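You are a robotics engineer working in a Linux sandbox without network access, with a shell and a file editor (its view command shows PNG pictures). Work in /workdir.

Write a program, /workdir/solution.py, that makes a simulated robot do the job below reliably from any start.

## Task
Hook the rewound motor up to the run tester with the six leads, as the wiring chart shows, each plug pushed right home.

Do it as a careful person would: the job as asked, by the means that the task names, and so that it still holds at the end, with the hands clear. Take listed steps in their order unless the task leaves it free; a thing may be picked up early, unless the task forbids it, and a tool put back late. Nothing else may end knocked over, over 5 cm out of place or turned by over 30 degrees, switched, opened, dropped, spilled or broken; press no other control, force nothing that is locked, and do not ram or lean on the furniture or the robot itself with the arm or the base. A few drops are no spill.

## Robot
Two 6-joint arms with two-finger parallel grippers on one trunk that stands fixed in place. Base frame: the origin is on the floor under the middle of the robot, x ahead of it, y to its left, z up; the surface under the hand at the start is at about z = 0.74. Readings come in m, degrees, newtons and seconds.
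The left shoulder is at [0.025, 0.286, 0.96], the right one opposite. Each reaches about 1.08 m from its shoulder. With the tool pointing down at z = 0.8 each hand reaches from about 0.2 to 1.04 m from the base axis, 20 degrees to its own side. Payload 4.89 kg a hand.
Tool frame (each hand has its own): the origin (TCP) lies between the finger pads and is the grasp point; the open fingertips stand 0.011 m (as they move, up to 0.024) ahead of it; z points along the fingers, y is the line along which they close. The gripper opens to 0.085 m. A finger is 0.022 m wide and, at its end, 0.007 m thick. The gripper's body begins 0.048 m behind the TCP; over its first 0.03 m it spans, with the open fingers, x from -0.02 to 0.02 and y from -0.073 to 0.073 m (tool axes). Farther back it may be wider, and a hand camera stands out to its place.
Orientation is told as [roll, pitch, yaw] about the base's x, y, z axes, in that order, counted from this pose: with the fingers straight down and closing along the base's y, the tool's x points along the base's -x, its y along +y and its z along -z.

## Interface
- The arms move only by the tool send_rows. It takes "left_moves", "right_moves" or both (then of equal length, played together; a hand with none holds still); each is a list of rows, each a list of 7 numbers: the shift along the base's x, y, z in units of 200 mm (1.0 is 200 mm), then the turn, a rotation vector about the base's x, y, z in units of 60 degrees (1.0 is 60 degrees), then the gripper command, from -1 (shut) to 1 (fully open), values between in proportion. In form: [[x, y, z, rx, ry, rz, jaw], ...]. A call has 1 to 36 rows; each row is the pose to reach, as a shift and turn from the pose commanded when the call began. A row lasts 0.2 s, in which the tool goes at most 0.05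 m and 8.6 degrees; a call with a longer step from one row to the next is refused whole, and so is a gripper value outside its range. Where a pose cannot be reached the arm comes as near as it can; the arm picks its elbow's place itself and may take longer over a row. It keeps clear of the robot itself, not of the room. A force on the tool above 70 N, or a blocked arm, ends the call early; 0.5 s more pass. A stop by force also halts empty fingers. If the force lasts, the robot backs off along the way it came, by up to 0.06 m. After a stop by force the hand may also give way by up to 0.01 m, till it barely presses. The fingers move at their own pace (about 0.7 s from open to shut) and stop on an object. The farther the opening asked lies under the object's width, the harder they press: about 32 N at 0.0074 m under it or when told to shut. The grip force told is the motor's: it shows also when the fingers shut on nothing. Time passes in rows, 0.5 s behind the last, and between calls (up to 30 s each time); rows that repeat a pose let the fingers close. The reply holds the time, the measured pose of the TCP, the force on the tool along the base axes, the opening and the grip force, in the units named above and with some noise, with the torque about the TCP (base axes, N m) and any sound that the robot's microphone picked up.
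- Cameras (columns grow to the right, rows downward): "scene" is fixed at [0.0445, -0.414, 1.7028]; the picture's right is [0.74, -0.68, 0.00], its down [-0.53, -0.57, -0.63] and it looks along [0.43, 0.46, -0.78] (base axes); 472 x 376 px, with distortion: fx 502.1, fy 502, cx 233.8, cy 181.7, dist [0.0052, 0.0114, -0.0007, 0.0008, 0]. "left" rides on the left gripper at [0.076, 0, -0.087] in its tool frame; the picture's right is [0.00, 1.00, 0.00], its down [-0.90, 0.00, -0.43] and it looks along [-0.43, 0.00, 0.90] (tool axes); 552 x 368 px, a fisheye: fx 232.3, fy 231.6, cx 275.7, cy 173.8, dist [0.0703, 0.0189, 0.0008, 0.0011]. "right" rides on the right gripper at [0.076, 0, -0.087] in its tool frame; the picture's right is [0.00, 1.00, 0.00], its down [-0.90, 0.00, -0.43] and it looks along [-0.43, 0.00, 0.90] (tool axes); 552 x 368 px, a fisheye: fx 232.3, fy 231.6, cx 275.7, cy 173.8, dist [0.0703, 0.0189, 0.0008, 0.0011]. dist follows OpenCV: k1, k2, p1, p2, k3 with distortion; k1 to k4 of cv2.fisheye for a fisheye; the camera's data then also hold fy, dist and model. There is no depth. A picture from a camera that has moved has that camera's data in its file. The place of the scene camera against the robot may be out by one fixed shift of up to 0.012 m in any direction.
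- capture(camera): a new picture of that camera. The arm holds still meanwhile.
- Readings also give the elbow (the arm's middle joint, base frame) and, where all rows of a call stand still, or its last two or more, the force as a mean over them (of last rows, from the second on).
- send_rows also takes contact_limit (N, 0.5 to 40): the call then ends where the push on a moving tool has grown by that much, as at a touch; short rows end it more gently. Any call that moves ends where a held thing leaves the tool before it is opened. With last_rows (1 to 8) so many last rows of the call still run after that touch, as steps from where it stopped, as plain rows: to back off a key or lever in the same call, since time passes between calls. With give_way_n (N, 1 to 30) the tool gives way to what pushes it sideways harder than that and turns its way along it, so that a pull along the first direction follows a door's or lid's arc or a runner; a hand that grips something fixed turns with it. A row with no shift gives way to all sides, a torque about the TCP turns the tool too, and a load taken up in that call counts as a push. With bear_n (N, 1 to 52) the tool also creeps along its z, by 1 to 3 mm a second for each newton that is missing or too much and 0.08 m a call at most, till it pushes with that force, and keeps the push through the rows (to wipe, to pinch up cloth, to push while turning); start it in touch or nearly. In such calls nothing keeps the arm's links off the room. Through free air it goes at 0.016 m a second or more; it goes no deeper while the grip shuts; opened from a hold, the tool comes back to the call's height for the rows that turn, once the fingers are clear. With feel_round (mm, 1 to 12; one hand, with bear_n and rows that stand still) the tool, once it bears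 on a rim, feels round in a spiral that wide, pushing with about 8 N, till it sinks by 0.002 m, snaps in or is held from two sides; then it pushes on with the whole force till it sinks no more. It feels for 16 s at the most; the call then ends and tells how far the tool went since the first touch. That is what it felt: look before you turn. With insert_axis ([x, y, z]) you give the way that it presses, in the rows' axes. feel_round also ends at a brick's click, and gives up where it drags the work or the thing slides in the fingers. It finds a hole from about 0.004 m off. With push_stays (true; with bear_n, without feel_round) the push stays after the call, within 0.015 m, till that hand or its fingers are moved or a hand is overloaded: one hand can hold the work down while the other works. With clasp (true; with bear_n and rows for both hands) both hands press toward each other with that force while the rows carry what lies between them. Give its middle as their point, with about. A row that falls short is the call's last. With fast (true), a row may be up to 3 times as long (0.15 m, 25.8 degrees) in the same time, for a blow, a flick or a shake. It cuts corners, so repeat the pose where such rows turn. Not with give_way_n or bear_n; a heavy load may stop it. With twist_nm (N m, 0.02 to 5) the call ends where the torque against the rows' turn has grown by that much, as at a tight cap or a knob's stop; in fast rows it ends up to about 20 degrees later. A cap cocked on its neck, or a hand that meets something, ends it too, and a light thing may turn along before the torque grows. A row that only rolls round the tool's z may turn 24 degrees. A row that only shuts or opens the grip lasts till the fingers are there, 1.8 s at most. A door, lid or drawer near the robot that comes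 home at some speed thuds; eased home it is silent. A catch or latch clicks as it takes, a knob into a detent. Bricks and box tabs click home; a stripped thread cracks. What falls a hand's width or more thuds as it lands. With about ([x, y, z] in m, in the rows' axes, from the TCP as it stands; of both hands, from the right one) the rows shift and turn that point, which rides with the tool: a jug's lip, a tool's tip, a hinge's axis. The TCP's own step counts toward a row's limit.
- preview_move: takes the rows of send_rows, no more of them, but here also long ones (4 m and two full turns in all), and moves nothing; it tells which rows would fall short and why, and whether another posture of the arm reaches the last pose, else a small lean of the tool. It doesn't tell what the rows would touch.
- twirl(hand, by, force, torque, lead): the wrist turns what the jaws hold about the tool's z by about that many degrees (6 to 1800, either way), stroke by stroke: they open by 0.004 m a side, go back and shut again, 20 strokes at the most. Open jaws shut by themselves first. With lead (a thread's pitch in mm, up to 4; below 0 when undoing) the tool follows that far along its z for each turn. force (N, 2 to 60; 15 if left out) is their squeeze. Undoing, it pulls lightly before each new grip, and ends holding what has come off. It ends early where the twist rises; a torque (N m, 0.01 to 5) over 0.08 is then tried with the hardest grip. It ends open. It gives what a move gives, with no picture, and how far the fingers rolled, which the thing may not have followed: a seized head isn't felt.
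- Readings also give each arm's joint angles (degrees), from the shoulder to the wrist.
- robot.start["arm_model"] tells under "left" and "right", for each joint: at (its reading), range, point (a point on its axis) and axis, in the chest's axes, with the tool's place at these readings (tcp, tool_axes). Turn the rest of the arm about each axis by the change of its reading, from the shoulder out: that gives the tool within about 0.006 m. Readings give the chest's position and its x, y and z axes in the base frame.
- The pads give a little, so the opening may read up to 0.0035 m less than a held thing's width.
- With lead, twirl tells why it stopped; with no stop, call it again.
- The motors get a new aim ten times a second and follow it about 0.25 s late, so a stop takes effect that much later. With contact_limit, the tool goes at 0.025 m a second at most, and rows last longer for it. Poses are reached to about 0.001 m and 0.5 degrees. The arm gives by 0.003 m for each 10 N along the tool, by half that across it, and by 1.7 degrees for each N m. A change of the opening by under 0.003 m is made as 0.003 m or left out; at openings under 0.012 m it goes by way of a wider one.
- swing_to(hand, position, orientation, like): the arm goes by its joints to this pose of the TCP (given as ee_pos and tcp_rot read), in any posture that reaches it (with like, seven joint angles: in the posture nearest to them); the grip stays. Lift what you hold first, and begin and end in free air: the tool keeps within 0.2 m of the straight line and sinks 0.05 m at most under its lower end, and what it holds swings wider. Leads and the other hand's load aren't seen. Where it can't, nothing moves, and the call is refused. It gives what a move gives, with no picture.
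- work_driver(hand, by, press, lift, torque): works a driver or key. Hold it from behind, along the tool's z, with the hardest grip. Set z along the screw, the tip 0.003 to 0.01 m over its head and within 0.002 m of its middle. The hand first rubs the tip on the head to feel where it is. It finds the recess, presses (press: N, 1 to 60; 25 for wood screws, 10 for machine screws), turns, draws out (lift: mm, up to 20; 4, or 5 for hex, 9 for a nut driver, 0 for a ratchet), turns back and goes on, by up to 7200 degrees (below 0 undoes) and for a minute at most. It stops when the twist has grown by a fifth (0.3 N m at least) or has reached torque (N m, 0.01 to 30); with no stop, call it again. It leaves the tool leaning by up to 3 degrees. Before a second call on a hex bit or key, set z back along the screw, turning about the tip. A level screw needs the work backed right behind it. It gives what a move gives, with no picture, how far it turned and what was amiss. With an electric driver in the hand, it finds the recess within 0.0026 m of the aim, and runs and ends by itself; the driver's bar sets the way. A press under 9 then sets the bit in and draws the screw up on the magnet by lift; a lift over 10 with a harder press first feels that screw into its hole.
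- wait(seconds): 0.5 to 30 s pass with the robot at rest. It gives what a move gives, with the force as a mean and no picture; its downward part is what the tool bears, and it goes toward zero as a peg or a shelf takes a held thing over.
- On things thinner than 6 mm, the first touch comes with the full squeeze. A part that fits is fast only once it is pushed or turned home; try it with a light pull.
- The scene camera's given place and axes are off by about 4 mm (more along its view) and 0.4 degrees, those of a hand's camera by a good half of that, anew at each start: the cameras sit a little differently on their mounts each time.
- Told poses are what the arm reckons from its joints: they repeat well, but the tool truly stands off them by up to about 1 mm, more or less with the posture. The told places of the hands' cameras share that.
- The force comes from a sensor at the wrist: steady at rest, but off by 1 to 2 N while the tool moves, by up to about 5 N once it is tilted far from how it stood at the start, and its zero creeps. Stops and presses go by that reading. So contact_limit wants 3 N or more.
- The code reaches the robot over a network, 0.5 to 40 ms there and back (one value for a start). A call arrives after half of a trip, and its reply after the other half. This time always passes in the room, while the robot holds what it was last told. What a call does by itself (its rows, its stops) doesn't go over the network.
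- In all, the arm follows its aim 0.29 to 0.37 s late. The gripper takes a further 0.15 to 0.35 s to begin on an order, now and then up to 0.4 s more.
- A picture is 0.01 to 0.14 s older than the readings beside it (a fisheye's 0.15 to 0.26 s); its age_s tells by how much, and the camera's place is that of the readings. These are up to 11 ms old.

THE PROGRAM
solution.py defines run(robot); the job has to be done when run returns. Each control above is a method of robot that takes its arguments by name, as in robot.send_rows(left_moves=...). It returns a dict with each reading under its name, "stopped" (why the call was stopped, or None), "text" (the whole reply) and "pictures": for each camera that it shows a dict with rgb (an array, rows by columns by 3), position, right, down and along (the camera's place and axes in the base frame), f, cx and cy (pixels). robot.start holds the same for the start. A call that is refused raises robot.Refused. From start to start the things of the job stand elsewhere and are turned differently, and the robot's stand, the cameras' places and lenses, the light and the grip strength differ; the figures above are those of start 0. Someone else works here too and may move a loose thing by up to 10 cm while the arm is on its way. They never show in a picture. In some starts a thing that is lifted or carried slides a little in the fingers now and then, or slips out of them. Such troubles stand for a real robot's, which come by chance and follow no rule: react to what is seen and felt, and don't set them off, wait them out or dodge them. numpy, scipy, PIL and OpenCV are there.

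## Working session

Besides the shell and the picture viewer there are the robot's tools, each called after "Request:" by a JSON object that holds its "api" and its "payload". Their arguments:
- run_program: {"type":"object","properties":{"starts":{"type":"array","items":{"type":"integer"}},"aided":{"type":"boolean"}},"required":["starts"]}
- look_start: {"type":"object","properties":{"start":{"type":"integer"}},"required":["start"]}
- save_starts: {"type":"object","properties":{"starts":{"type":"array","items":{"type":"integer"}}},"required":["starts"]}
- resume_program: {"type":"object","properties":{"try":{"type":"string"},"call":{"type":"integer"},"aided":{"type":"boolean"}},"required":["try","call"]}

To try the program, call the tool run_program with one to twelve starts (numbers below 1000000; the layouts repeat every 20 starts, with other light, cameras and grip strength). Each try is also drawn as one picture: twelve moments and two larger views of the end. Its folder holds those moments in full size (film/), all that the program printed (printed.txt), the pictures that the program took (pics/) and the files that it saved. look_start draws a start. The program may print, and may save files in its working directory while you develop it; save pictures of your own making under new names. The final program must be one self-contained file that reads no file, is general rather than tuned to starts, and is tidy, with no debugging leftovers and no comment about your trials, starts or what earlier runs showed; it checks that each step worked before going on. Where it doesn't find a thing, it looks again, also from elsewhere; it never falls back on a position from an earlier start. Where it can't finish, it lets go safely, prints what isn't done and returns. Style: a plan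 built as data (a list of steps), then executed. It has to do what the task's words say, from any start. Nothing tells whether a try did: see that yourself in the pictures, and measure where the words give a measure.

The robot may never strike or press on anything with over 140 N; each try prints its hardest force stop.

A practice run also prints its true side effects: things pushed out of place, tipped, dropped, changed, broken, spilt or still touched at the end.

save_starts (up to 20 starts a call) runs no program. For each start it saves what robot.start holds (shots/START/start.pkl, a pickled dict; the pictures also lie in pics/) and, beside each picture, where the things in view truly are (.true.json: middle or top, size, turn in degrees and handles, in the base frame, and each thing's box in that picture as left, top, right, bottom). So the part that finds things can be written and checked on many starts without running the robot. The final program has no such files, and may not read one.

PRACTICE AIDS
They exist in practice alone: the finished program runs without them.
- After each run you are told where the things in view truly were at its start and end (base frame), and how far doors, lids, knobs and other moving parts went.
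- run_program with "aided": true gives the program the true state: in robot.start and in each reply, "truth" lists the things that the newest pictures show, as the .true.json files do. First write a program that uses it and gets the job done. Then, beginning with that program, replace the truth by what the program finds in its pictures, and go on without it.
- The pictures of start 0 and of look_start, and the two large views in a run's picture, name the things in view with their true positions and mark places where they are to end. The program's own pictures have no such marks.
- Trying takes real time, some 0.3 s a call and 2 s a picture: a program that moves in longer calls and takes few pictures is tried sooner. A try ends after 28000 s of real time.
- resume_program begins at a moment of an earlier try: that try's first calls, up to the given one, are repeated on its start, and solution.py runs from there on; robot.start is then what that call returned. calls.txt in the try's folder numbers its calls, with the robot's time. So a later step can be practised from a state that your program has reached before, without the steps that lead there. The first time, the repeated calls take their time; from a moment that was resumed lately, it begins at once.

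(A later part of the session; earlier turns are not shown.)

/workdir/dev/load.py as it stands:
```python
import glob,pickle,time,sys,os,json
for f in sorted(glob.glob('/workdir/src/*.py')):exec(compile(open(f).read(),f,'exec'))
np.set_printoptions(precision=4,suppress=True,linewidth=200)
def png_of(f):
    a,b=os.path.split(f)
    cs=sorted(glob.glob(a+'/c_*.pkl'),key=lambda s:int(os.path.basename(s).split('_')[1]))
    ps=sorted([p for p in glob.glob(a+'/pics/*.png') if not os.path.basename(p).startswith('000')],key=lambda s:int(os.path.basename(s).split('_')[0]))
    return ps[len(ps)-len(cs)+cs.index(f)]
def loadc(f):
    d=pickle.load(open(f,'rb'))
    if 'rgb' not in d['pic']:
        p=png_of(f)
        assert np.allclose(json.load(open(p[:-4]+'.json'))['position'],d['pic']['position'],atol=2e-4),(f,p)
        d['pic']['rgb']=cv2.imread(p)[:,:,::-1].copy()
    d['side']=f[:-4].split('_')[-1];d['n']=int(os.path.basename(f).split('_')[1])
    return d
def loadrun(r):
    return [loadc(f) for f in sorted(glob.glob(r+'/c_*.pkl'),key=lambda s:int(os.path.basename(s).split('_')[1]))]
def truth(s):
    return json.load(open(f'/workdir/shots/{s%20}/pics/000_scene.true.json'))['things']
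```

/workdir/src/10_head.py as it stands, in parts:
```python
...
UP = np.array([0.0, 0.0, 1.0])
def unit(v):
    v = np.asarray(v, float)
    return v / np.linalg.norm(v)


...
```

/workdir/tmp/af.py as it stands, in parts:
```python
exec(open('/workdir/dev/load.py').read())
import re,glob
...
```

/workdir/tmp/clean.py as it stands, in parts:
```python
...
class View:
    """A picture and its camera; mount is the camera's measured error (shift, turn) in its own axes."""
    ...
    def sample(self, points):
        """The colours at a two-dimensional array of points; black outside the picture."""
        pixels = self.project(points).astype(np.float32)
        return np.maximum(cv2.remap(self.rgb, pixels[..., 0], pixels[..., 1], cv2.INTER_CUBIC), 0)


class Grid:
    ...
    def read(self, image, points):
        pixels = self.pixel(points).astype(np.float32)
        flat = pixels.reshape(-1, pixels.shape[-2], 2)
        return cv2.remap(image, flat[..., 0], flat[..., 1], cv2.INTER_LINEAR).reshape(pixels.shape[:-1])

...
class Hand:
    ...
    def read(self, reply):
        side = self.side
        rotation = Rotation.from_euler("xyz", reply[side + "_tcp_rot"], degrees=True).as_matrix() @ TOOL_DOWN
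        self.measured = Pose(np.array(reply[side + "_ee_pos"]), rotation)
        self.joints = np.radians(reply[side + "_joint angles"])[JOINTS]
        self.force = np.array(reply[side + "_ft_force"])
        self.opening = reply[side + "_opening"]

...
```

Request:
{"api": "run_program", "payload": {"starts": [120,121,122,123,124,125,126,127,128,129,130,131]}}

```text
start 120: the program ran to its end; ended at 1352 s after 962 calls; force stops 0; side effects: none; picture: runs/044_start120/film.png
truly, at the start (base frame, m): red lead middle [0.455, -0.227, 0.743]; red plug middle [0.393, -0.089, 0.746], turned 16.0 degrees; red plug middle [0.431, -0.077, 0.746], turned -165.0 degrees; yellow lead middle [0.382, 0.259, 0.743]; yellow plug middle [0.337, 0.119, 0.746], turned 34.0 degrees; yellow plug middle [0.316, 0.122, 0.746], turned 164.0 degrees; blue lead middle [0.61, -0.378, 0.742]; blue plug middle [0.46, -0.392, 0.746], turned -93.0 degrees; blue plug middle [0.461, -0.352, 0.746], turned 89.0 degrees; green lead middle [0.406, 0.149, 0.743]; green plug middle [0.455, 0.005, 0.746], turned 10.0 degrees; green plug middle [0.416, 0.001, 0.746], turned 9.0 degrees; white lead middle [0.399, -0.128, 0.742]; white plug middle [0.322, 0.002, 0.746], turned -157.0 degrees; white plug middle [0.358, 0.018, 0.746], turned 25.0 degrees; white lead middle [0.478, 0.408, 0.742]
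truly, at the end (base frame, m): red lead middle [0.496, 0.096, 0.859]; red plug middle [0.527, 0.232, 0.902], turned -7.0 degrees; red plug middle [0.495, 0.002, 0.792], turned 102.0 degrees; yellow lead middle [0.533, 0.08, 0.844]; yellow plug middle [0.503, -0.034, 0.792], turned 102.0 degrees; yellow plug middle [0.524, 0.19, 0.902], turned -2.0 degrees; blue lead middle [0.482, 0.035, 0.824]; blue plug middle [0.511, -0.069, 0.792], turned -77.0 degrees; blue plug middle [0.521, 0.149, 0.902], turned -3.0 degrees; green lead middle [0.526, 0.073, 0.879]; green plug middle [0.573, 0.229, 0.902], turned 102.0 degrees; green plug middle [0.519, -0.104, 0.792], turned -78.0 degrees; white lead middle [0.537, 0.016, 0.873]; white plug middle [0.57, 0.187, 0.902], turned 37.0 degrees; white plug middle [0.526, -0.139, 0.792], turned -78.0 degrees; white lead middle [0.531, -0.021, 0.87]

start 121: the program ran to its end; ended at 1223 s after 837 calls; force stops 0; side effects: none; picture: runs/044_start121/film.png
truly, at the start (base frame, m): red lead middle [0.537, -0.189, 0.742]; red plug middle [0.558, -0.043, 0.746], turned 174.0 degrees; red plug middle [0.597, -0.047, 0.746], turned -14.0 degrees; yellow lead middle [0.479, 0.18, 0.742]; yellow plug middle [0.515, 0.033, 0.746], turned 6.0 degrees; yellow plug middle [0.476, 0.029, 0.746], turned -173.0 degrees; blue lead middle [0.788, -0.326, 0.742]; blue plug middle [0.674, -0.426, 0.746], turned -57.0 degrees; blue plug middle [0.652, -0.393, 0.746], turned 125.0 degrees; green lead middle [0.598, 0.224, 0.742]; green plug middle [0.591, 0.073, 0.746], turned -11.0 degrees; green plug middle [0.551, 0.08, 0.746], turned 170.0 degrees; white lead middle [0.536, -0.231, 0.744]; white plug middle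 [0.46, -0.098, 0.746], turned -156.0 degrees; white plug middle [0.49, -0.092, 0.746], turned -156.0 degrees; white lead middle [0.764, 0.405, 0.742]
truly, at the end (base frame, m): red lead middle [0.62, 0.088, 0.814]; red plug middle [0.65, -0.054, 0.792], turned 91.0 degrees; red plug middle [0.683, 0.153, 0.902], turned 16.0 degrees; yellow lead middle [0.619, 0.055, 0.82]; yellow plug middle [0.652, -0.09, 0.792], turned 93.0 degrees; yellow plug middle [0.692, 0.112, 0.902], turned -119.0 degrees; blue lead middle [0.661, -0.011, 0.824]; blue plug middle [0.702, 0.071, 0.902], turned -4.0 degrees; blue plug middle [0.654, -0.126, 0.792], turned 93.0 degrees; green lead middle [0.657, 0.006, 0.86]; green plug middle [0.728, 0.163, 0.902], turned -7.0 degrees; green plug middle [0.655, -0.161, 0.792], turned -86.0 degrees; white lead middle [0.683, -0.037, 0.87]; white plug middle [0.737, 0.122, 0.902], turned -6.0 degrees; white plug middle [0.657, -0.197, 0.792], turned 93.0 degrees; white lead middle [0.667, -0.055, 0.847]

start 122: the program ran to its end; ended at 1284 s after 920 calls; force stops 0; side effects: none; picture: runs/044_start122/film.png
truly, at the start (base frame, m): red lead middle [0.52, -0.223, 0.742]; red plug middle [0.509, -0.072, 0.746], turned 176.0 degrees; red plug middle [0.549, -0.075, 0.746], turned -2.0 degrees; yellow lead middle [0.449, 0.16, 0.742]; yellow plug middle [0.463, 0.01, 0.746], turned -2.0 degrees; yellow plug middle [0.422, 0.01, 0.746], turned -5.0 degrees; blue lead middle [0.718, -0.419, 0.742]; blue plug middle [0.591, -0.502, 0.746], turned -65.0 degrees; blue plug middle [0.574, -0.466, 0.746], turned 116.0 degrees; green lead middle [0.498, 0.213, 0.743]; green plug middle [0.535, 0.061, 0.746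], turned -171.0 degrees; green plug middle [0.496, 0.069, 0.746], turned -175.0 degrees; white lead middle [0.366, -0.254, 0.727]; white plug middle [0.392, -0.107, 0.746], turned -22.0 degrees; white plug middle [0.43, -0.122, 0.746], turned -22.0 degrees; white lead middle [0.74, 0.282, 0.742]
truly, at the end (base frame, m): red lead middle [0.552, 0.043, 0.811]; red plug middle [0.573, -0.106, 0.792], turned 101.0 degrees; red plug middle [0.625, 0.129, 0.902], turned -19.0 degrees; yellow lead middle [0.612, -0.026, 0.853]; yellow plug middle [0.58, -0.141, 0.792], turned 102.0 degrees; yellow plug middle [0.623, 0.088, 0.902], turned -37.0 degrees; blue lead middle [0.558, -0.052, 0.81]; blue plug middle [0.588, -0.176, 0.792], turned -78.0 degrees; blue plug middle [0.62, 0.046, 0.902], turned -44.0 degrees; green lead middle [0.625, -0.061, 0.877]; green plug middle [0.671, 0.127, 0.902], turned 4.0 degrees; green plug middle [0.595, -0.211, 0.792], turned -78.0 degrees; white lead middle [0.611, -0.093, 0.872]; white plug middle [0.669, 0.085, 0.902], turned 107.0 degrees; white plug middle [0.603, -0.247, 0.792], turned -78.0 degrees; white lead middle [0.613, -0.131, 0.863]

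start 123: the program ran to its end; ended at 1418 s after 982 calls; force stops 2, the hardest at 95 N; side effects: none; picture: runs/044_start123/film.png
truly, at the start (base frame, m): red lead middle [0.516, -0.192, 0.744]; red plug middle [0.506, -0.07, 0.746], turned -149.0 degrees; red plug middle [0.54, -0.05, 0.746], turned -150.0 degrees; yellow lead middle [0.427, 0.245, 0.742]; yellow plug middle [0.454, 0.096, 0.746], turned 2.0 degrees; yellow plug middle [0.414, 0.095, 0.746], turned -177.0 degrees; blue lead middle [0.587, -0.378, 0.742]; blue plug middle [0.44, -0.412, 0.746], turned -84.0 degrees; blue plug middle [0.437, -0.373, 0.746], turned 86.0 degrees; green lead middle [0.574, 0.177, 0.742]; green plug middle [0.541, 0.029, 0.746], turned -20.0 degrees; green plug middle [0.504, 0.043, 0.746], turned 161.0 degrees; white lead middle [0.541, -0.283, 0.744]; white plug middle [0.434, -0.175, 0.746], turned -146.0 degrees; white plug middle [0.466, -0.154, 0.746], turned -96.0 degrees; white lead middle [0.664, 0.448, 0.742]
truly, at the end (base frame, m): red lead middle [0.638, 0.043, 0.85]; red plug middle [0.63, -0.041, 0.792], turned -83.0 degrees; red plug middle [0.659, 0.172, 0.902], turned 179.0 degrees; yellow lead middle [0.598, 0.041, 0.812]; yellow plug middle [0.628, -0.077, 0.792], turned 84.0 degrees; yellow plug middle [0.655, 0.13, 0.902], turned -19.0 degrees; blue lead middle [0.595, 0.028, 0.813]; blue plug middle [0.625, -0.113, 0.792], turned 85.0 degrees; blue plug middle [0.651, 0.088, 0.902], turned -154.0 degrees; green lead middle [0.652, 0.007, 0.864]; green plug middle [0.705, 0.167, 0.902], turned 66.0 degrees; green plug middle [0.622, -0.149, 0.792], turned 85.0 degrees; white lead middle [0.623, -0.022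, 0.866]; white plug middle [0.619, -0.184, 0.792], turned -95.0 degrees; white plug middle [0.701, 0.125, 0.902], turned -48.0 degrees; white lead middle [0.624, -0.061, 0.85]

start 124: the program ran to its end; ended at 1523 s after 1057 calls; force stops 0; side effects: none; picture: runs/044_start124/film.png
truly, at the start (base frame, m): red lead middle [0.509, -0.188, 0.742]; red plug middle [0.496, -0.038, 0.746], turned 177.0 degrees; red plug middle [0.536, -0.04, 0.746], turned -2.0 degrees; yellow lead middle [0.54, 0.387, 0.742]; yellow plug middle [0.558, 0.237, 0.746], turned -1.0 degrees; yellow plug middle [0.518, 0.237, 0.746], turned -180.0 degrees; blue lead middle [0.713, -0.33, 0.742]; blue plug middle [0.568, -0.286, 0.746], turned -115.0 degrees; blue plug middle [0.585, -0.249, 0.746], turned 66.0 degrees; green lead middle [0.492, 0.217, 0.742]; green plug middle [0.545, 0.075, 0.746], turned 13.0 degrees; green plug middle [0.506, 0.067, 0.746], turned -166.0 degrees; white lead middle [0.458, -0.012, 0.742]; white plug middle [0.41, 0.125, 0.746], turned -156.0 degrees; white plug middle [0.447, 0.141, 0.746], turned 25.0 degrees; white lead middle [0.727, 0.544, 0.742]
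truly, at the end (base frame, m): red lead middle [0.614, 0.125, 0.836]; red plug middle [0.664, 0.253, 0.902], turned -164.0 degrees; red plug middle [0.606, 0.053, 0.792], turned 84.0 degrees; yellow lead middle [0.593, 0.155, 0.816]; yellow plug middle [0.603, 0.017, 0.792], turned 85.0 degrees; yellow plug middle [0.672, 0.212, 0.902], turned -8.0 degrees; blue lead middle [0.596, 0.129, 0.826]; blue plug middle [0.6, -0.019, 0.792], turned -95.0 degrees; blue plug middle [0.68, 0.171, 0.902], turned 18.0 degrees; green lead middle [0.623, 0.1, 0.87]; green plug middle [0.597, -0.055, 0.792], turned -95.0 degrees; green plug middle [0.709, 0.262, 0.902], turned -146.0 degrees; white lead middle [0.646, 0.065, 0.871]; white plug middle [0.717, 0.221, 0.902], turned 15.0 degrees; white plug middle [0.593, -0.09, 0.792], turned -96.0 degrees; white lead middle [0.625, 0.052, 0.844]

start 125: the program ran to its end; ended at 1253 s after 907 calls; force stops 0; side effects: none; picture: runs/044_start125/film.png
truly, at the start (base frame, m): red lead middle [0.527, -0.291, 0.742]; red plug middle [0.51, -0.141, 0.746], turned 179.0 degrees; red plug middle [0.55, -0.142, 0.746], turned 0.0 degrees; yellow lead middle [0.33, 0.14, 0.74]; yellow plug middle [0.403, 0.008, 0.746], turned 22.0 degrees; yellow plug middle [0.365, -0.007, 0.746], turned 22.0 degrees; blue lead middle [0.65, -0.452, 0.742]; blue plug middle [0.5, -0.462, 0.746], turned -94.0 degrees; blue plug middle [0.502, -0.423, 0.746], turned 87.0 degrees; green lead middle [0.518, 0.148, 0.742]; green plug middle [0.507, -0.003, 0.746], turned -12.0 degrees; green plug middle [0.468, 0.005, 0.746], turned 169.0 degrees; white lead middle [0.395, -0.236, 0.742]; white plug middle [0.384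, -0.085, 0.746], turned 176.0 degrees; white plug middle [0.424, -0.088, 0.746], turned -3.0 degrees; white lead middle [0.563, 0.371, 0.742]
truly, at the end (base frame, m): red lead middle [0.546, 0.065, 0.815]; red plug middle [0.586, -0.087, 0.792], turned 89.0 degrees; red plug middle [0.598, 0.128, 0.902], turned -10.0 degrees; yellow lead middle [0.533, -0.007, 0.816]; yellow plug middle [0.585, -0.123, 0.792], turned 89.0 degrees; yellow plug middle [0.592, 0.086, 0.902], turned -20.0 degrees; blue lead middle [0.608, -0.038, 0.83]; blue plug middle [0.585, -0.159, 0.792], turned 89.0 degrees; blue plug middle [0.586, 0.044, 0.902], turned -23.0 degrees; green lead middle [0.615, -0.035, 0.862]; green plug middle [0.644, 0.121, 0.902], turned 6.0 degrees; green plug middle [0.585, -0.195, 0.792], turned 89.0 degrees; white lead middle [0.602, -0.077, 0.867]; white plug middle [0.638, 0.079, 0.902], turned 0.0 degrees; white plug middle [0.584, -0.231, 0.792], turned 89.0 degrees; white lead middle [0.607, -0.113, 0.861]

start 126: the program ran to its end; ended at 1277 s after 904 calls; force stops 0; side effects: none; picture: runs/044_start126/film.png
truly, at the start (base frame, m): red lead middle [0.503, -0.219, 0.742]; red plug middle [0.553, -0.078, 0.746], turned 152.0 degrees; red plug middle [0.59, -0.094, 0.746], turned -28.0 degrees; yellow lead middle [0.519, 0.238, 0.745]; yellow plug middle [0.517, 0.09, 0.746], turned -7.0 degrees; yellow plug middle [0.477, 0.094, 0.746], turned 174.0 degrees; blue lead middle [0.655, -0.372, 0.742]; blue plug middle [0.515, -0.429, 0.746], turned -76.0 degrees; blue plug middle [0.505, -0.39, 0.746], turned 105.0 degrees; green lead middle [0.433, 0.125, 0.742]; green plug middle [0.504, -0.008, 0.746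], turned 20.0 degrees; green plug middle [0.466, -0.022, 0.746], turned -159.0 degrees; white lead middle [0.41, -0.269, 0.742]; white plug middle [0.427, -0.116, 0.746], turned 169.0 degrees; white plug middle [0.464, -0.132, 0.746], turned -17.0 degrees; white lead middle [0.664, 0.43, 0.742]
truly, at the end (base frame, m): red lead middle [0.578, 0.049, 0.818]; red plug middle [0.656, 0.123, 0.902], turned -177.0 degrees; red plug middle [0.637, -0.092, 0.792], turned 84.0 degrees; yellow lead middle [0.599, 0.034, 0.811]; yellow plug middle [0.634, -0.128, 0.792], turned 85.0 degrees; yellow plug middle [0.658, 0.081, 0.902], turned 11.0 degrees; blue lead middle [0.608, -0.024, 0.816]; blue plug middle [0.631, -0.164, 0.792], turned 85.0 degrees; blue plug middle [0.661, 0.039, 0.902], turned -143.0 degrees; green lead middle [0.645, -0.029, 0.856]; green plug middle [0.628, -0.2, 0.792], turned -94.0 degrees; green plug middle [0.702, 0.126, 0.902], turned -134.0 degrees; white lead middle [0.654, -0.072, 0.866]; white plug middle [0.704, 0.084, 0.902], turned 21.0 degrees; white plug middle [0.625, -0.236, 0.792], turned 85.0 degrees; white lead middle [0.638, -0.094, 0.846]

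start 127: the program ran to its end; ended at 1207 s after 850 calls; force stops 0; side effects: none; picture: runs/044_start127/film.png
truly, at the start (base frame, m): red lead middle [0.421, -0.33, 0.742]; red plug middle [0.437, -0.189, 0.746], turned -178.0 degrees; red plug middle [0.477, -0.187, 0.746], turned 4.0 degrees; yellow lead middle [0.343, 0.251, 0.742]; yellow plug middle [0.346, 0.103, 0.746], turned -7.0 degrees; yellow plug middle [0.305, 0.102, 0.746], turned -92.0 degrees; blue lead middle [0.596, -0.341, 0.742]; blue plug middle [0.452, -0.388, 0.746], turned -80.0 degrees; blue plug middle [0.445, -0.348, 0.746], turned 101.0 degrees; green lead middle [0.392, 0.171, 0.742]; green plug middle [0.407, 0.017, 0.746], turned 1.0 degrees; green plug middle [0.368, 0.027, 0.746], turned 1.0 degrees; white lead middle [0.365, -0.242, 0.742]; white plug middle [0.329, -0.1, 0.746], turned -162.0 degrees; white plug middle [0.367, -0.088, 0.746], turned 19.0 degrees; white lead middle [0.633, 0.397, 0.742]
truly, at the end (base frame, m): red lead middle [0.495, 0.063, 0.834]; red plug middle [0.545, -0.056, 0.792], turned 85.0 degrees; red plug middle [0.56, 0.178, 0.902], turned -16.0 degrees; yellow lead middle [0.488, 0.039, 0.817]; yellow plug middle [0.543, -0.091, 0.792], turned -93.0 degrees; yellow plug middle [0.547, 0.138, 0.902], turned -47.0 degrees; blue lead middle [0.488, 0.019, 0.813]; blue plug middle [0.54, -0.127, 0.792], turned -93.0 degrees; blue plug middle [0.534, 0.098, 0.902], turned -15.0 degrees; green lead middle [0.555, -0.009, 0.868]; green plug middle [0.603, 0.164, 0.902], turned 52.0 degrees; green plug middle [0.538, -0.163, 0.792], turned -94.0 degrees; white lead middle [0.536, -0.047, 0.866]; white plug middle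 [0.591, 0.124, 0.902], turned 3.0 degrees; white plug middle [0.536, -0.199, 0.792], turned -94.0 degrees; white lead middle [0.511, -0.057, 0.839]

start 128: the program ran to its end; ended at 1261 s after 911 calls; force stops 0; side effects: none; picture: runs/044_start128/film.png
truly, at the start (base frame, m): red lead middle [0.522, -0.146, 0.742]; red plug middle [0.498, 0.003, 0.746], turned -179.0 degrees; red plug middle [0.538, 0.004, 0.746], turned 3.0 degrees; yellow lead middle [0.471, 0.311, 0.742]; yellow plug middle [0.466, 0.161, 0.746], turned -7.0 degrees; yellow plug middle [0.426, 0.166, 0.746], turned 169.0 degrees; blue lead middle [0.583, -0.268, 0.742]; blue plug middle [0.448, -0.337, 0.746], turned -71.0 degrees; blue plug middle [0.435, -0.299, 0.746], turned 109.0 degrees; green lead middle [0.527, 0.248, 0.742]; green plug middle [0.538, 0.097, 0.746], turned -1.0 degrees; green plug middle [0.5, 0.1, 0.746], turned -7.0 degrees; white lead middle [0.368, -0.177, 0.732]; white plug middle [0.433, -0.042, 0.746], turned -36.0 degrees; white plug middle [0.465, -0.065, 0.746], turned -36.0 degrees; white lead middle [0.613, 0.489, 0.742]
truly, at the end (base frame, m): red lead middle [0.548, 0.135, 0.814]; red plug middle [0.601, -0.001, 0.792], turned -90.0 degrees; red plug middle [0.607, 0.198, 0.902], turned 3.0 degrees; yellow lead middle [0.547, 0.113, 0.817]; yellow plug middle [0.6, -0.037, 0.792], turned 87.0 degrees; yellow plug middle [0.608, 0.156, 0.902], turned 2.0 degrees; blue lead middle [0.552, 0.074, 0.827]; blue plug middle [0.598, -0.073, 0.792], turned -71.0 degrees; blue plug middle [0.61, 0.114, 0.902], turned -28.0 degrees; green lead middle [0.618, 0.046, 0.863]; green plug middle [0.653, 0.199, 0.902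], turned 22.0 degrees; green plug middle [0.597, -0.108, 0.792], turned 87.0 degrees; white lead middle [0.603, -0.006, 0.861]; white plug middle [0.654, 0.157, 0.902], turned 81.0 degrees; white plug middle [0.596, -0.144, 0.792], turned -92.0 degrees; white lead middle [0.592, -0.024, 0.861]

start 129: the program ran to its end; ended at 1376 s after 1002 calls; force stops 0; side effects: none; picture: runs/044_start129/film.png
truly, at the start (base frame, m): red lead middle [0.39, -0.232, 0.742]; red plug middle [0.417, -0.084, 0.746], turned 162.0 degrees; red plug middle [0.455, -0.096, 0.746], turned -17.0 degrees; yellow lead middle [0.264, 0.22, 0.73]; yellow plug middle [0.342, 0.095, 0.746], turned 27.0 degrees; yellow plug middle [0.305, 0.076, 0.746], turned 27.0 degrees; blue lead middle [0.616, -0.359, 0.742]; blue plug middle [0.466, -0.342, 0.746], turned -104.0 degrees; blue plug middle [0.476, -0.303, 0.746], turned 77.0 degrees; green lead middle [0.465, 0.154, 0.742]; green plug middle [0.465, 0.003, 0.746], turned -31.0 degrees; green plug middle [0.431, 0.023, 0.746], turned 150.0 degrees; white lead middle [0.281, -0.243, 0.74]; white plug middle [0.312, -0.095, 0.746], turned -20.0 degrees; white plug middle [0.35, -0.108, 0.746], turned -20.0 degrees; white lead middle [0.531, 0.388, 0.742]
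truly, at the end (base frame, m): red lead middle [0.457, 0.148, 0.812]; red plug middle [0.492, 0.011, 0.792], turned -87.0 degrees; red plug middle [0.522, 0.216, 0.902], turned 12.0 degrees; yellow lead middle [0.469, 0.072, 0.822]; yellow plug middle [0.493, -0.025, 0.792], turned 92.0 degrees; yellow plug middle [0.527, 0.175, 0.902], turned 8.0 degrees; blue lead middle [0.465, 0.085, 0.82]; blue plug middle [0.495, -0.061, 0.792], turned 91.0 degrees; blue plug middle [0.533, 0.133, 0.902], turned 15.0 degrees; green lead middle [0.509, 0.07, 0.856]; green plug middle [0.568, 0.222, 0.902], turned -16.0 degrees; green plug middle [0.497, -0.097, 0.792], turned 93.0 degrees; white lead middle [0.516, 0.016, 0.863]; white plug middle [0.573, 0.181, 0.902], turned 171.0 degrees; white plug middle [0.498, -0.133, 0.792], turned -87.0 degrees; white lead middle [0.495, -0.001, 0.848]

start 130: the program ran to its end; ended at 1435 s after 1003 calls; force stops 0; side effects: none; picture: runs/044_start130/film.png
truly, at the start (base frame, m): red lead middle [0.688, -0.221, 0.742]; red plug middle [0.633, -0.08, 0.746], turned -167.0 degrees; red plug middle [0.672, -0.071, 0.746], turned 14.0 degrees; yellow lead middle [0.491, 0.253, 0.742]; yellow plug middle [0.549, 0.113, 0.746], turned 16.0 degrees; yellow plug middle [0.511, 0.103, 0.746], turned 16.0 degrees; blue lead middle [0.69, -0.441, 0.742]; blue plug middle [0.552, -0.378, 0.746], turned -122.0 degrees; blue plug middle [0.573, -0.344, 0.746], turned 59.0 degrees; green lead middle [0.67, 0.26, 0.742]; green plug middle [0.653, 0.11, 0.746], turned -14.0 degrees; green plug middle [0.614, 0.12, 0.746], turned 167.0 degrees; white lead middle [0.608, -0.123, 0.742]; white plug middle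 [0.574, 0.024, 0.746], turned -175.0 degrees; white plug middle [0.614, 0.028, 0.746], turned 6.0 degrees; white lead middle [0.872, 0.49, 0.742]
truly, at the end (base frame, m): red lead middle [0.654, 0.111, 0.803]; red plug middle [0.736, 0.204, 0.902], turned 137.0 degrees; red plug middle [0.725, -0.004, 0.792], turned -85.0 degrees; yellow lead middle [0.679, 0.071, 0.814]; yellow plug middle [0.727, -0.04, 0.792], turned 91.0 degrees; yellow plug middle [0.733, 0.162, 0.902], turned -9.0 degrees; blue lead middle [0.7, -0.006, 0.833]; blue plug middle [0.73, 0.12, 0.902], turned -11.0 degrees; blue plug middle [0.728, -0.076, 0.792], turned -70.0 degrees; green lead middle [0.732, 0.042, 0.872]; green plug middle [0.729, -0.112, 0.792], turned -88.0 degrees; green plug middle [0.782, 0.201, 0.902], turned 150.0 degrees; white lead middle [0.723, 0.01, 0.849]; white plug middle [0.73, -0.148, 0.792], turned -87.0 degrees; white plug middle [0.779, 0.159, 0.902], turned -166.0 degrees; white lead middle [0.712, -0.018, 0.846]

start 131: the program ran to its end; ended at 1366 s after 946 calls; force stops 0; side effects: none; picture: runs/044_start131/film.png
truly, at the start (base frame, m): red lead middle [0.516, -0.144, 0.744]; red plug middle [0.549, 0.004, 0.746], turned -24.0 degrees; red plug middle [0.584, -0.011, 0.746], turned -169.0 degrees; yellow lead middle [0.498, 0.361, 0.742]; yellow plug middle [0.5, 0.21, 0.746], turned -7.0 degrees; yellow plug middle [0.46, 0.215, 0.746], turned 174.0 degrees; blue lead middle [0.71, -0.302, 0.742]; blue plug middle [0.564, -0.34, 0.746], turned -83.0 degrees; blue plug middle [0.559, -0.3, 0.746], turned 98.0 degrees; green lead middle [0.62, 0.279, 0.742]; green plug middle [0.644, 0.13, 0.746],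 turned 1.0 degrees; green plug middle [0.604, 0.128, 0.746], turned -178.0 degrees; white lead middle [0.518, -0.045, 0.743]; white plug middle [0.477, 0.086, 0.746], turned -7.0 degrees; white plug middle [0.516, 0.116, 0.746], turned -172.0 degrees; white lead middle [0.749, 0.535, 0.742]
truly, at the end (base frame, m): red lead middle [0.648, 0.123, 0.852]; red plug middle [0.725, 0.26, 0.902], turned -167.0 degrees; red plug middle [0.62, 0.046, 0.792], turned 91.0 degrees; yellow lead middle [0.637, 0.122, 0.822]; yellow plug middle [0.62, 0.01, 0.792], turned 91.0 degrees; yellow plug middle [0.721, 0.218, 0.902], turned -3.0 degrees; blue lead middle [0.642, 0.083, 0.814]; blue plug middle [0.621, -0.026, 0.792], turned 91.0 degrees; blue plug middle [0.718, 0.176, 0.902], turned -43.0 degrees; green lead middle [0.685, 0.092, 0.874]; green plug middle [0.771, 0.256, 0.902], turned 26.0 degrees; green plug middle [0.622, -0.062, 0.792], turned 91.0 degrees; white lead middle [0.678, 0.05, 0.877]; white plug middle [0.767, 0.214, 0.902], turned 15.0 degrees; white plug middle [0.623, -0.098, 0.792], turned -89.0 degrees; white lead middle [0.657, 0.019, 0.879]
```

```bash
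cd /workdir && cmp solution.py tmp/clean_044.py && echo same; cat runs/044_start1*/printed.txt | head; python - <<'E'
import cv2,glob
for f in sorted(glob.glob('/workdir/runs/044_start120/film/*'))[-4:]:
    im=cv2.imread(f);print(f,None if im is None else im.shape)
print(sorted(glob.glob('/workdir/runs/044_start120/pics/*'))[-8:])
E
grep -n "log" solution.py | cut -c1-140
```

```text
same
/workdir/runs/044_start120/film/08_843s.png (400, 640, 3)
/workdir/runs/044_start120/film/09_988s.png (400, 640, 3)
/workdir/runs/044_start120/film/10_1215s.png (400, 640, 3)
/workdir/runs/044_start120/film/11_1352s.png (400, 640, 3)
['/workdir/runs/044_start120/pics/922_right.json', '/workdir/runs/044_start120/pics/922_right.png', '/workdir/runs/044_start120/pics/930_right.json', '/workdir/runs/044_start120/pics/930_right.png', '/workdir/runs/044_start120/pics/967_left.json', '/workdir/runs/044_start120/pics/967_left.png', '/workdir/runs/044_start120/pics/973_right.json', '/workdir/runs/044_start120/pics/973_right.png']
399:            self.maps[colour] = tint - cv2.morphologyEx(grid.blur(tint, 0.001), cv2.MORPH_OPEN, grid.disc(0.035))
424:        bench = cv2.morphologyEx(bench.astype(np.uint8), cv2.MORPH_CLOSE, self.grid.disc(0.05)) > 0
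```

```bash
cd /workdir && python - <<'E'
import numpy as np,re,glob
T={120:[(.495,.002),(.503,-.034),(.511,-.069),(.519,-.104),(.526,-.139)],121:[(.65,-.054),(.652,-.09),(.654,-.126),(.655,-.161),(.657,-.197)],
122:[(.573,-.106),(.58,-.141),(.588,-.176),(.595,-.211),(.603,-.247)],123:[(.63,-.041),(.628,-.077),(.625,-.113),(.622,-.149),(.619,-.184)],
124:[(.606,.053),(.603,.017),(.6,-.019),(.597,-.055),(.593,-.09)],125:[(.586,-.087),(.585,-.123),(.585,-.159),(.585,-.195),(.584,-.231)],
126:[(.637,-.092),(.634,-.128),(.631,-.164),(.628,-.2),(.625,-.236)],127:[(.545,-.056),(.543,-.091),(.54,-.127),(.538,-.163),(.536,-.199)],
128:[(.601,-.001),(.6,-.037),(.598,-.073),(.597,-.108),(.596,-.144)],129:[(.492,.011),(.493,-.025),(.495,-.061),(.497,-.097),(.498,-.133)],
130:[(.725,-.004),(.727,-.04),(.728,-.076),(.729,-.112),(.73,-.148)],131:[(.62,.046),(.62,.01),(.621,-.026),(.622,-.062),(.623,-.098)]}
print('tester, worst distance from a line (mm):',{s:round(float(np.abs(np.array(p)[:,0]-np.polyval(np.polyfit(np.array(p)[:,1],np.array(p)[:,0],1),np.array(p)[:,1])).max()*1000),1) for s,p in T.items()})
def tail(r,n):
    L=[l.split() for l in open(f'runs/{r}/calls.txt') if l[0].isdigit()];t=[float(l[1]) for l in L]
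    return ' '.join(('%.1f'%(t[i]-t[i-1]) if L[i][3]=='send_rows' else L[i][3][0]) for i in range(len(L)-n,len(L)))
for r in('043_start113','043_start100'):print(r,tail(r,34))
for s in T:print(s,tail(f'044_start{s}',32))
E
python - <<'E'
import cv2,numpy as np
ims=[cv2.imread('/workdir/runs/044_start%d/film.png'%s) for s in(123,)]
print(ims[0].shape);cv2.imwrite('/workdir/tmp/m.png',ims[0])
E
```

```text
tester, worst distance from a line (mm): {120: 0.4, 121: 0.4, 122: 0.3, 123: 0.4, 124: 0.4, 125: 0.4, 126: 0.0, 127: 0.4, 128: 0.4, 129: 0.4, 130: 0.4, 131: 0.4}
043_start113 0.9 1.1 0.9 2.2 1.5 1.3 0.9 0.9 0.9 0.9 0.9 0.9 3.3 0.9 1.3 0.9 1.3 1.1 0.9 1.3 1.3 0.9 1.3 1.3 0.9 1.3 1.7 0.9 1.3 3.1 c p 4.7 c
043_start100 0.8 1.0 0.9 1.2 1.4 1.2 0.8 0.8 0.8 0.9 0.8 0.8 3.2 0.8 1.2 0.9 1.2 1.2 0.8 1.2 1.2 0.8 1.1 1.2 0.8 1.2 1.6 0.8 1.3 3.0 c p 4.8 c
120 1.0 1.3 1.4 4.5 0.8 0.8 0.9 0.8 1.3 1.4 1.3 0.8 3.3 0.8 1.3 0.8 1.1 1.2 0.9 1.0 1.1 0.8 1.3 1.2 0.9 1.2 1.7 0.8 1.3 3.0 p 4.9
121 1.3 1.3 1.3 1.0 1.3 1.5 10.5 0.9 0.9 0.9 0.8 1.1 0.9 1.3 1.4 1.9 0.9 0.9 0.8 0.9 0.9 3.3 0.8 1.3 0.9 1.3 1.6 0.9 1.3 3.1 p 4.9
122 0.8 0.9 0.8 0.9 1.0 0.8 1.3 1.4 1.5 0.8 0.8 0.9 0.8 0.9 0.8 3.2 0.9 1.6 0.9 1.2 1.3 0.8 1.3 1.2 0.8 1.1 3.0 0.8 1.3 3.0 p 4.5
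123 1.3 1.2 0.9 1.2 1.5 12.1 0.9 0.8 0.9 0.8 1.1 0.8 1.5 1.4 1.5 0.8 0.9 0.8 0.9 0.8 0.9 3.2 0.8 1.7 0.9 1.2 1.7 0.8 1.3 3.0 p 5.0
124 1.5 4.0 0.9 0.9 0.8 0.9 1.1 0.9 1.7 1.4 1.7 0.9 0.8 0.9 0.9 0.9 0.8 0.9 3.3 0.8 1.3 0.9 1.7 1.3 0.8 1.1 1.7 0.9 1.2 3.1 p 5.2
125 1.0 0.9 1.2 1.5 1.2 0.8 0.9 0.8 0.8 0.9 0.8 0.9 3.3 0.8 1.3 0.8 1.2 1.3 0.8 1.3 1.0 0.8 1.3 1.0 0.8 1.3 1.6 1.0 1.3 3.0 p 4.5
126 0.8 0.9 0.9 0.8 3.3 0.9 0.9 0.9 0.8 0.9 0.9 0.8 0.9 0.9 0.9 3.3 0.8 2.4 0.9 1.2 1.3 0.9 1.3 1.0 0.9 1.3 2.3 0.9 1.3 3.1 p 4.7
127 1.3 0.8 1.2 1.5 3.2 0.8 0.8 0.9 0.8 3.2 0.8 1.7 1.4 1.4 0.9 3.2 0.8 1.3 0.8 1.2 1.3 0.8 1.2 1.3 0.8 1.0 1.7 0.8 1.2 3.1 p 4.8
128 1.2 1.4 1.5 0.8 0.8 0.9 0.8 0.8 0.9 3.4 0.8 0.9 0.8 0.8 0.8 0.9 0.8 0.8 3.3 0.8 1.2 0.8 1.3 1.2 0.8 1.3 1.6 0.8 1.2 3.1 p 4.8
129 0.8 0.8 0.8 0.8 3.1 0.8 1.2 0.7 1.0 1.2 0.8 1.2 1.1 0.8 1.0 1.1 0.8 1.2 2.9 1.6 1.0 3.1 0.8 2.2 0.9 1.2 1.6 0.8 1.1 3.0 p 5.0
130 0.9 0.9 0.9 0.9 0.9 0.9 0.9 3.2 0.9 0.9 0.9 0.9 0.9 0.9 0.9 3.3 0.8 1.3 0.9 1.1 1.3 0.9 1.3 1.3 0.8 1.3 2.4 0.9 1.1 3.1 p 5.1
131 0.9 0.9 0.9 0.9 0.9 3.3 0.9 0.9 0.8 0.9 0.9 0.9 0.9 0.9 0.9 3.3 0.9 1.7 0.9 1.3 1.3 0.9 1.3 1.0 0.9 1.3 2.4 0.9 1.3 3.1 p 5.3
(1000, 1280, 3)
```

View /workdir/tmp/m.png

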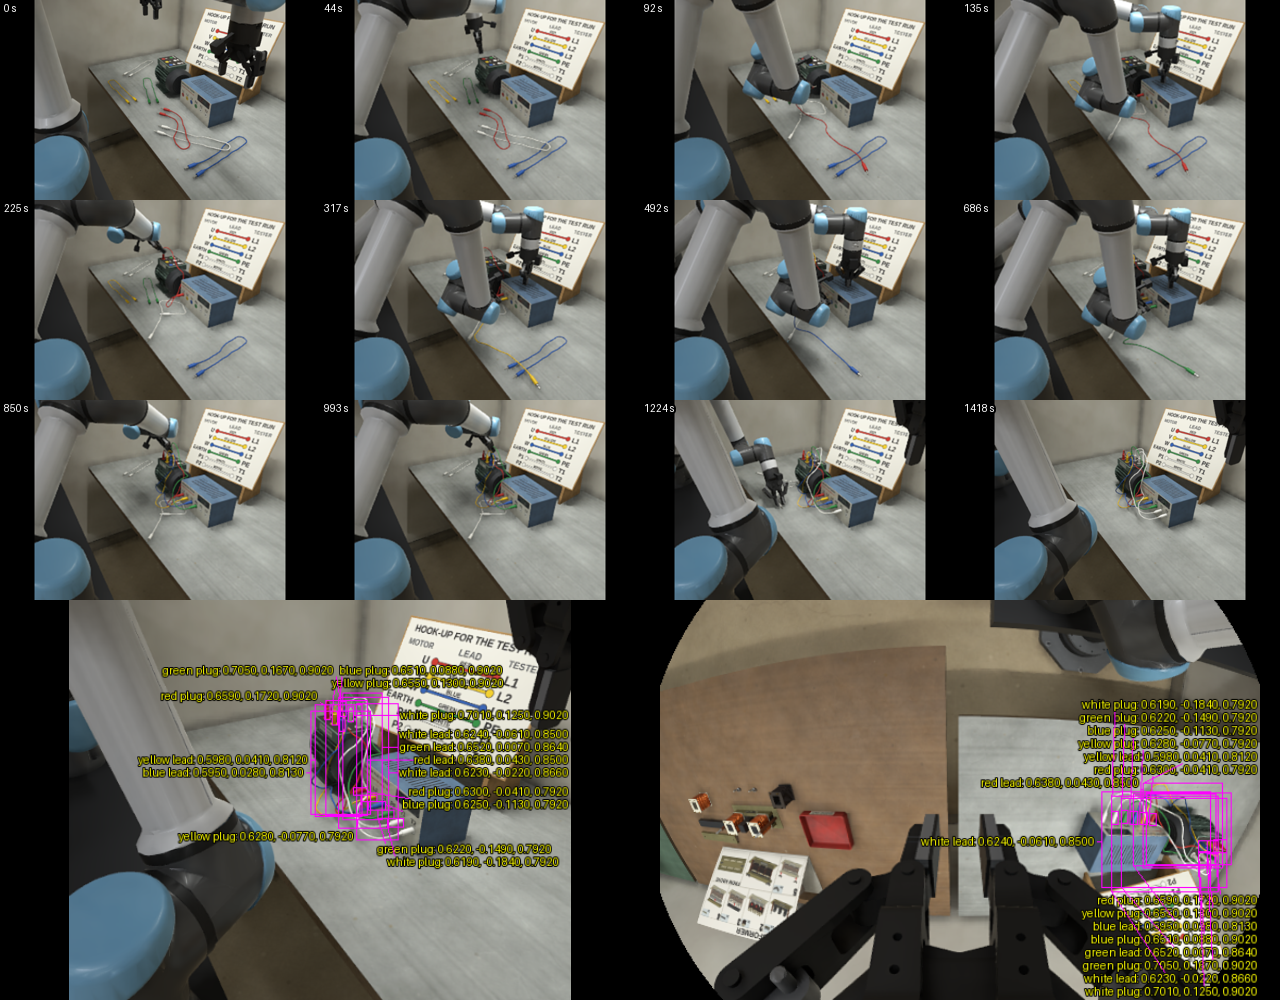

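```bash
cd /workdir && cat > tmp/t2.py <<'E'
exec(open('/workdir/dev/load.py').read())
import glob,json
T={120:[(.495,.002),(.526,-.139)],121:[(.65,-.054),(.657,-.197)],122:[(.573,-.106),(.603,-.247)],123:[(.63,-.041),(.619,-.184)],124:[(.606,.053),(.593,-.09)],125:[(.586,-.087),(.584,-.231)],126:[(.637,-.092),(.625,-.236)],127:[(.545,-.056),(.536,-.199)],128:[(.601,-.001),(.596,-.144)],129:[(.492,.011),(.498,-.133)],130:[(.725,-.004),(.73,-.148)],131:[(.62,.046),(.623,-.098)]}
def view(f):
    d=json.load(open(f[:-4]+'.json'));d['rgb']=cv2.imread(f)[:,:,::-1].copy();return View(d,np.zeros(6))
ims=[]
for s,(a,b) in T.items():
    a,b=np.r_[a,.792],np.r_[b,.792];u=unit(b-a);n=np.cross(UP,u);c=b+.018*u
    F=sorted(glob.glob(f'runs/044_start{s}/pics/*.png'),key=lambda f:int(f.split('/')[-1].split('_')[0]))
    f=[x for x in F if 'right' in x][-1];v=view(f)
    t=np.arange(-.07,.05,.0004);w=np.arange(.04,-.04,-.0004)
    im=np.clip(v.sample(c+t[None,:,None]*u+w[:,None,None]*n),0,255).astype(np.uint8)[:,:,::-1].copy()
    cv2.putText(im,'%d %s'%(s,f.split('/')[-1][:-4]),(5,16),0,.5,(255,0,255),2);ims.append(im)
cv2.imwrite('tmp/m1.png',np.vstack([np.hstack(ims[i:i+4]) for i in range(0,12,4)]))
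E
python tmp/t2.py; python - <<'E'
L=[l.split() for l in open('/workdir/runs/044_start123/calls.txt') if l[0].isdigit()];t=[float(l[1]) for l in L]
print(' '.join((('%.1f'%(t[i]-t[i-1]) if L[i][3]=='send_rows' else L[i][3][0]) if i%10 else '[%s]'%L[i][0]+('%.1f'%(t[i]-t[i-1]) if L[i][3]=='send_rows' else L[i][3][0])) for i in range(1,len(L)) if 790<t[i]<1060))
E
ls runs/044_start123/pics | grep png | sort -n | tr '\n' ' ' | sed 's/.png//g'
```

```text
0.9 0.8 0.9 3.2 0.9 0.8 [551]0.9 0.8 0.9 0.8 1.0 0.8 0.9 1.2 0.8 1.7 [561]0.9 1.6 1.3 0.8 1.3 1.4 0.8 1.5 1.2 0.9 [571]1.4 1.7 0.8 5.7 3.2 0.9 2.1 0.9 1.2 1.7 [581]0.8 1.1 1.4 1.3 3.2 0.8 3.3 0.8 1.9 1.3 [591]1.2 0.8 1.3 1.6 1.7 6.5 0.9 0.8 0.9 0.8 [601]1.1 0.8 1.3 1.4 1.2 0.9 0.8 0.9 0.8 0.9 [611]0.8 0.9 3.2 0.9 1.2 0.9 1.2 1.1 0.8 1.1 [621]1.2 0.9 1.0 1.3 0.8 1.3 1.6 0.9 1.2 3.3 [631]0.8 1.7 0.8 1.3 1.2 0.8 1.3 1.1 0.8 1.4 [641]1.3 0.8 1.3 1.6 0.9 1.2 1.5 1.4 3.3 0.8 [651]3.3 0.8 1.9 1.5 1.3 0.8 1.3 1.4 1.5 11.4 [661]0.8 0.8 0.9 0.9 1.0 0.8 1.3 1.4 1.3 0.8 [671]0.9 0.8 0.9 0.8 0.9 0.8 3.3 0.8 1.7 0.8 [681]1.3 1.2 0.9 1.2 1.3 0.8 1.1 1.2 0.9 1.0 [691]1.7 0.8 1.3 3.0 p 3.6 c p 3.5 c [701]p 1.8 1.5 2.0 0.9 1.4 p 1.2 1.0 p [711]1.2 1.3 1.2 1.3 1.2 1.3 1.2 1.1 4.6 p [721]4.6 c 1.5 p 5.8 1.5 2.2 1.4 c 1.3 [731]2.1 6.5 0.8 0.9 0.8 1.0
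000_left 000_right 000_scene 004_left 005_right 009_left 010_right 018_left 021_left 025_left 028_left 032_left 039_right 042_right 046_right 051_right 085_right 093_right 136_left 142_right 196_right 219_right 227_right 274_left 279_right 341_right 364_right 371_right 413_left 418_right 462_right 485_right 493_right 542_left 547_right 752_right 755_right 777_right 785_right 830_left 835_right 897_left 923_right 944_right 951_right 988_left 993_right 
```

View /workdir/tmp/m1.png

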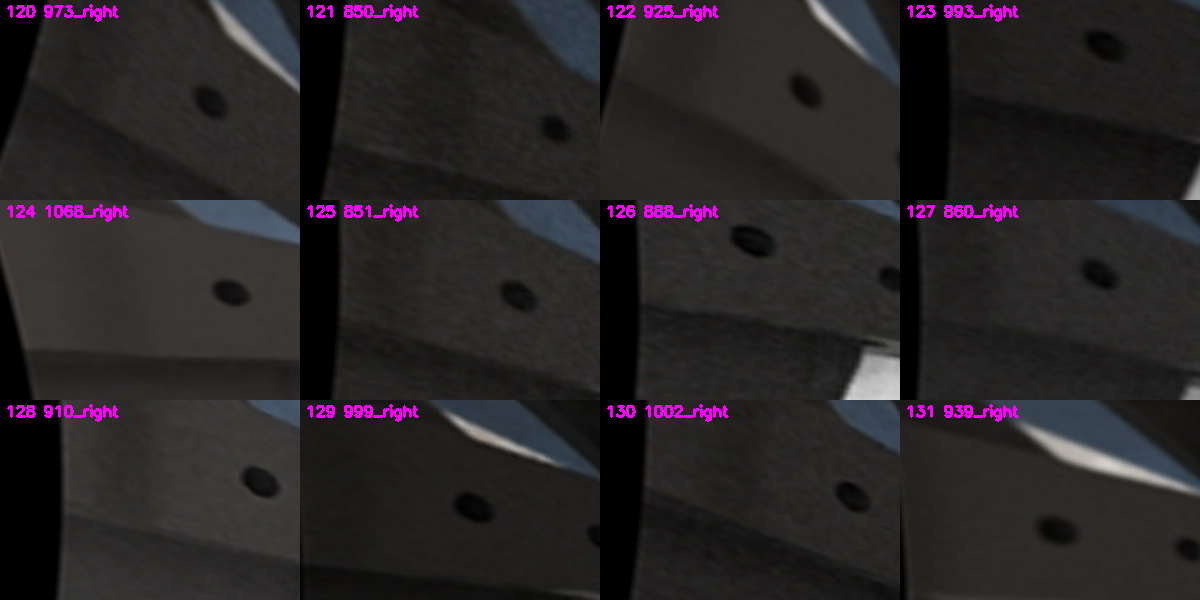

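```bash
cd /workdir && sed -i "s/if 'right' in x/if 'left' in x/" tmp/t2.py && python tmp/t2.py && python - <<'E'
import cv2,glob,numpy as np
ims=[]
for s in range(120,132):
    im=cv2.imread(sorted(glob.glob(f'/workdir/runs/044_start{s}/film/*'))[-1])
    c=cv2.resize(im[40:310,260:560],None,fx=1.4,fy=1.4,interpolation=cv2.INTER_CUBIC);cv2.putText(c,str(s),(5,18),0,.6,(255,0,255),2);ims.append(c)
cv2.imwrite('/workdir/tmp/m.png',np.vstack([np.hstack(ims[i:i+4]) for i in range(0,12,4)]))
E
```

```text
(no output)
```

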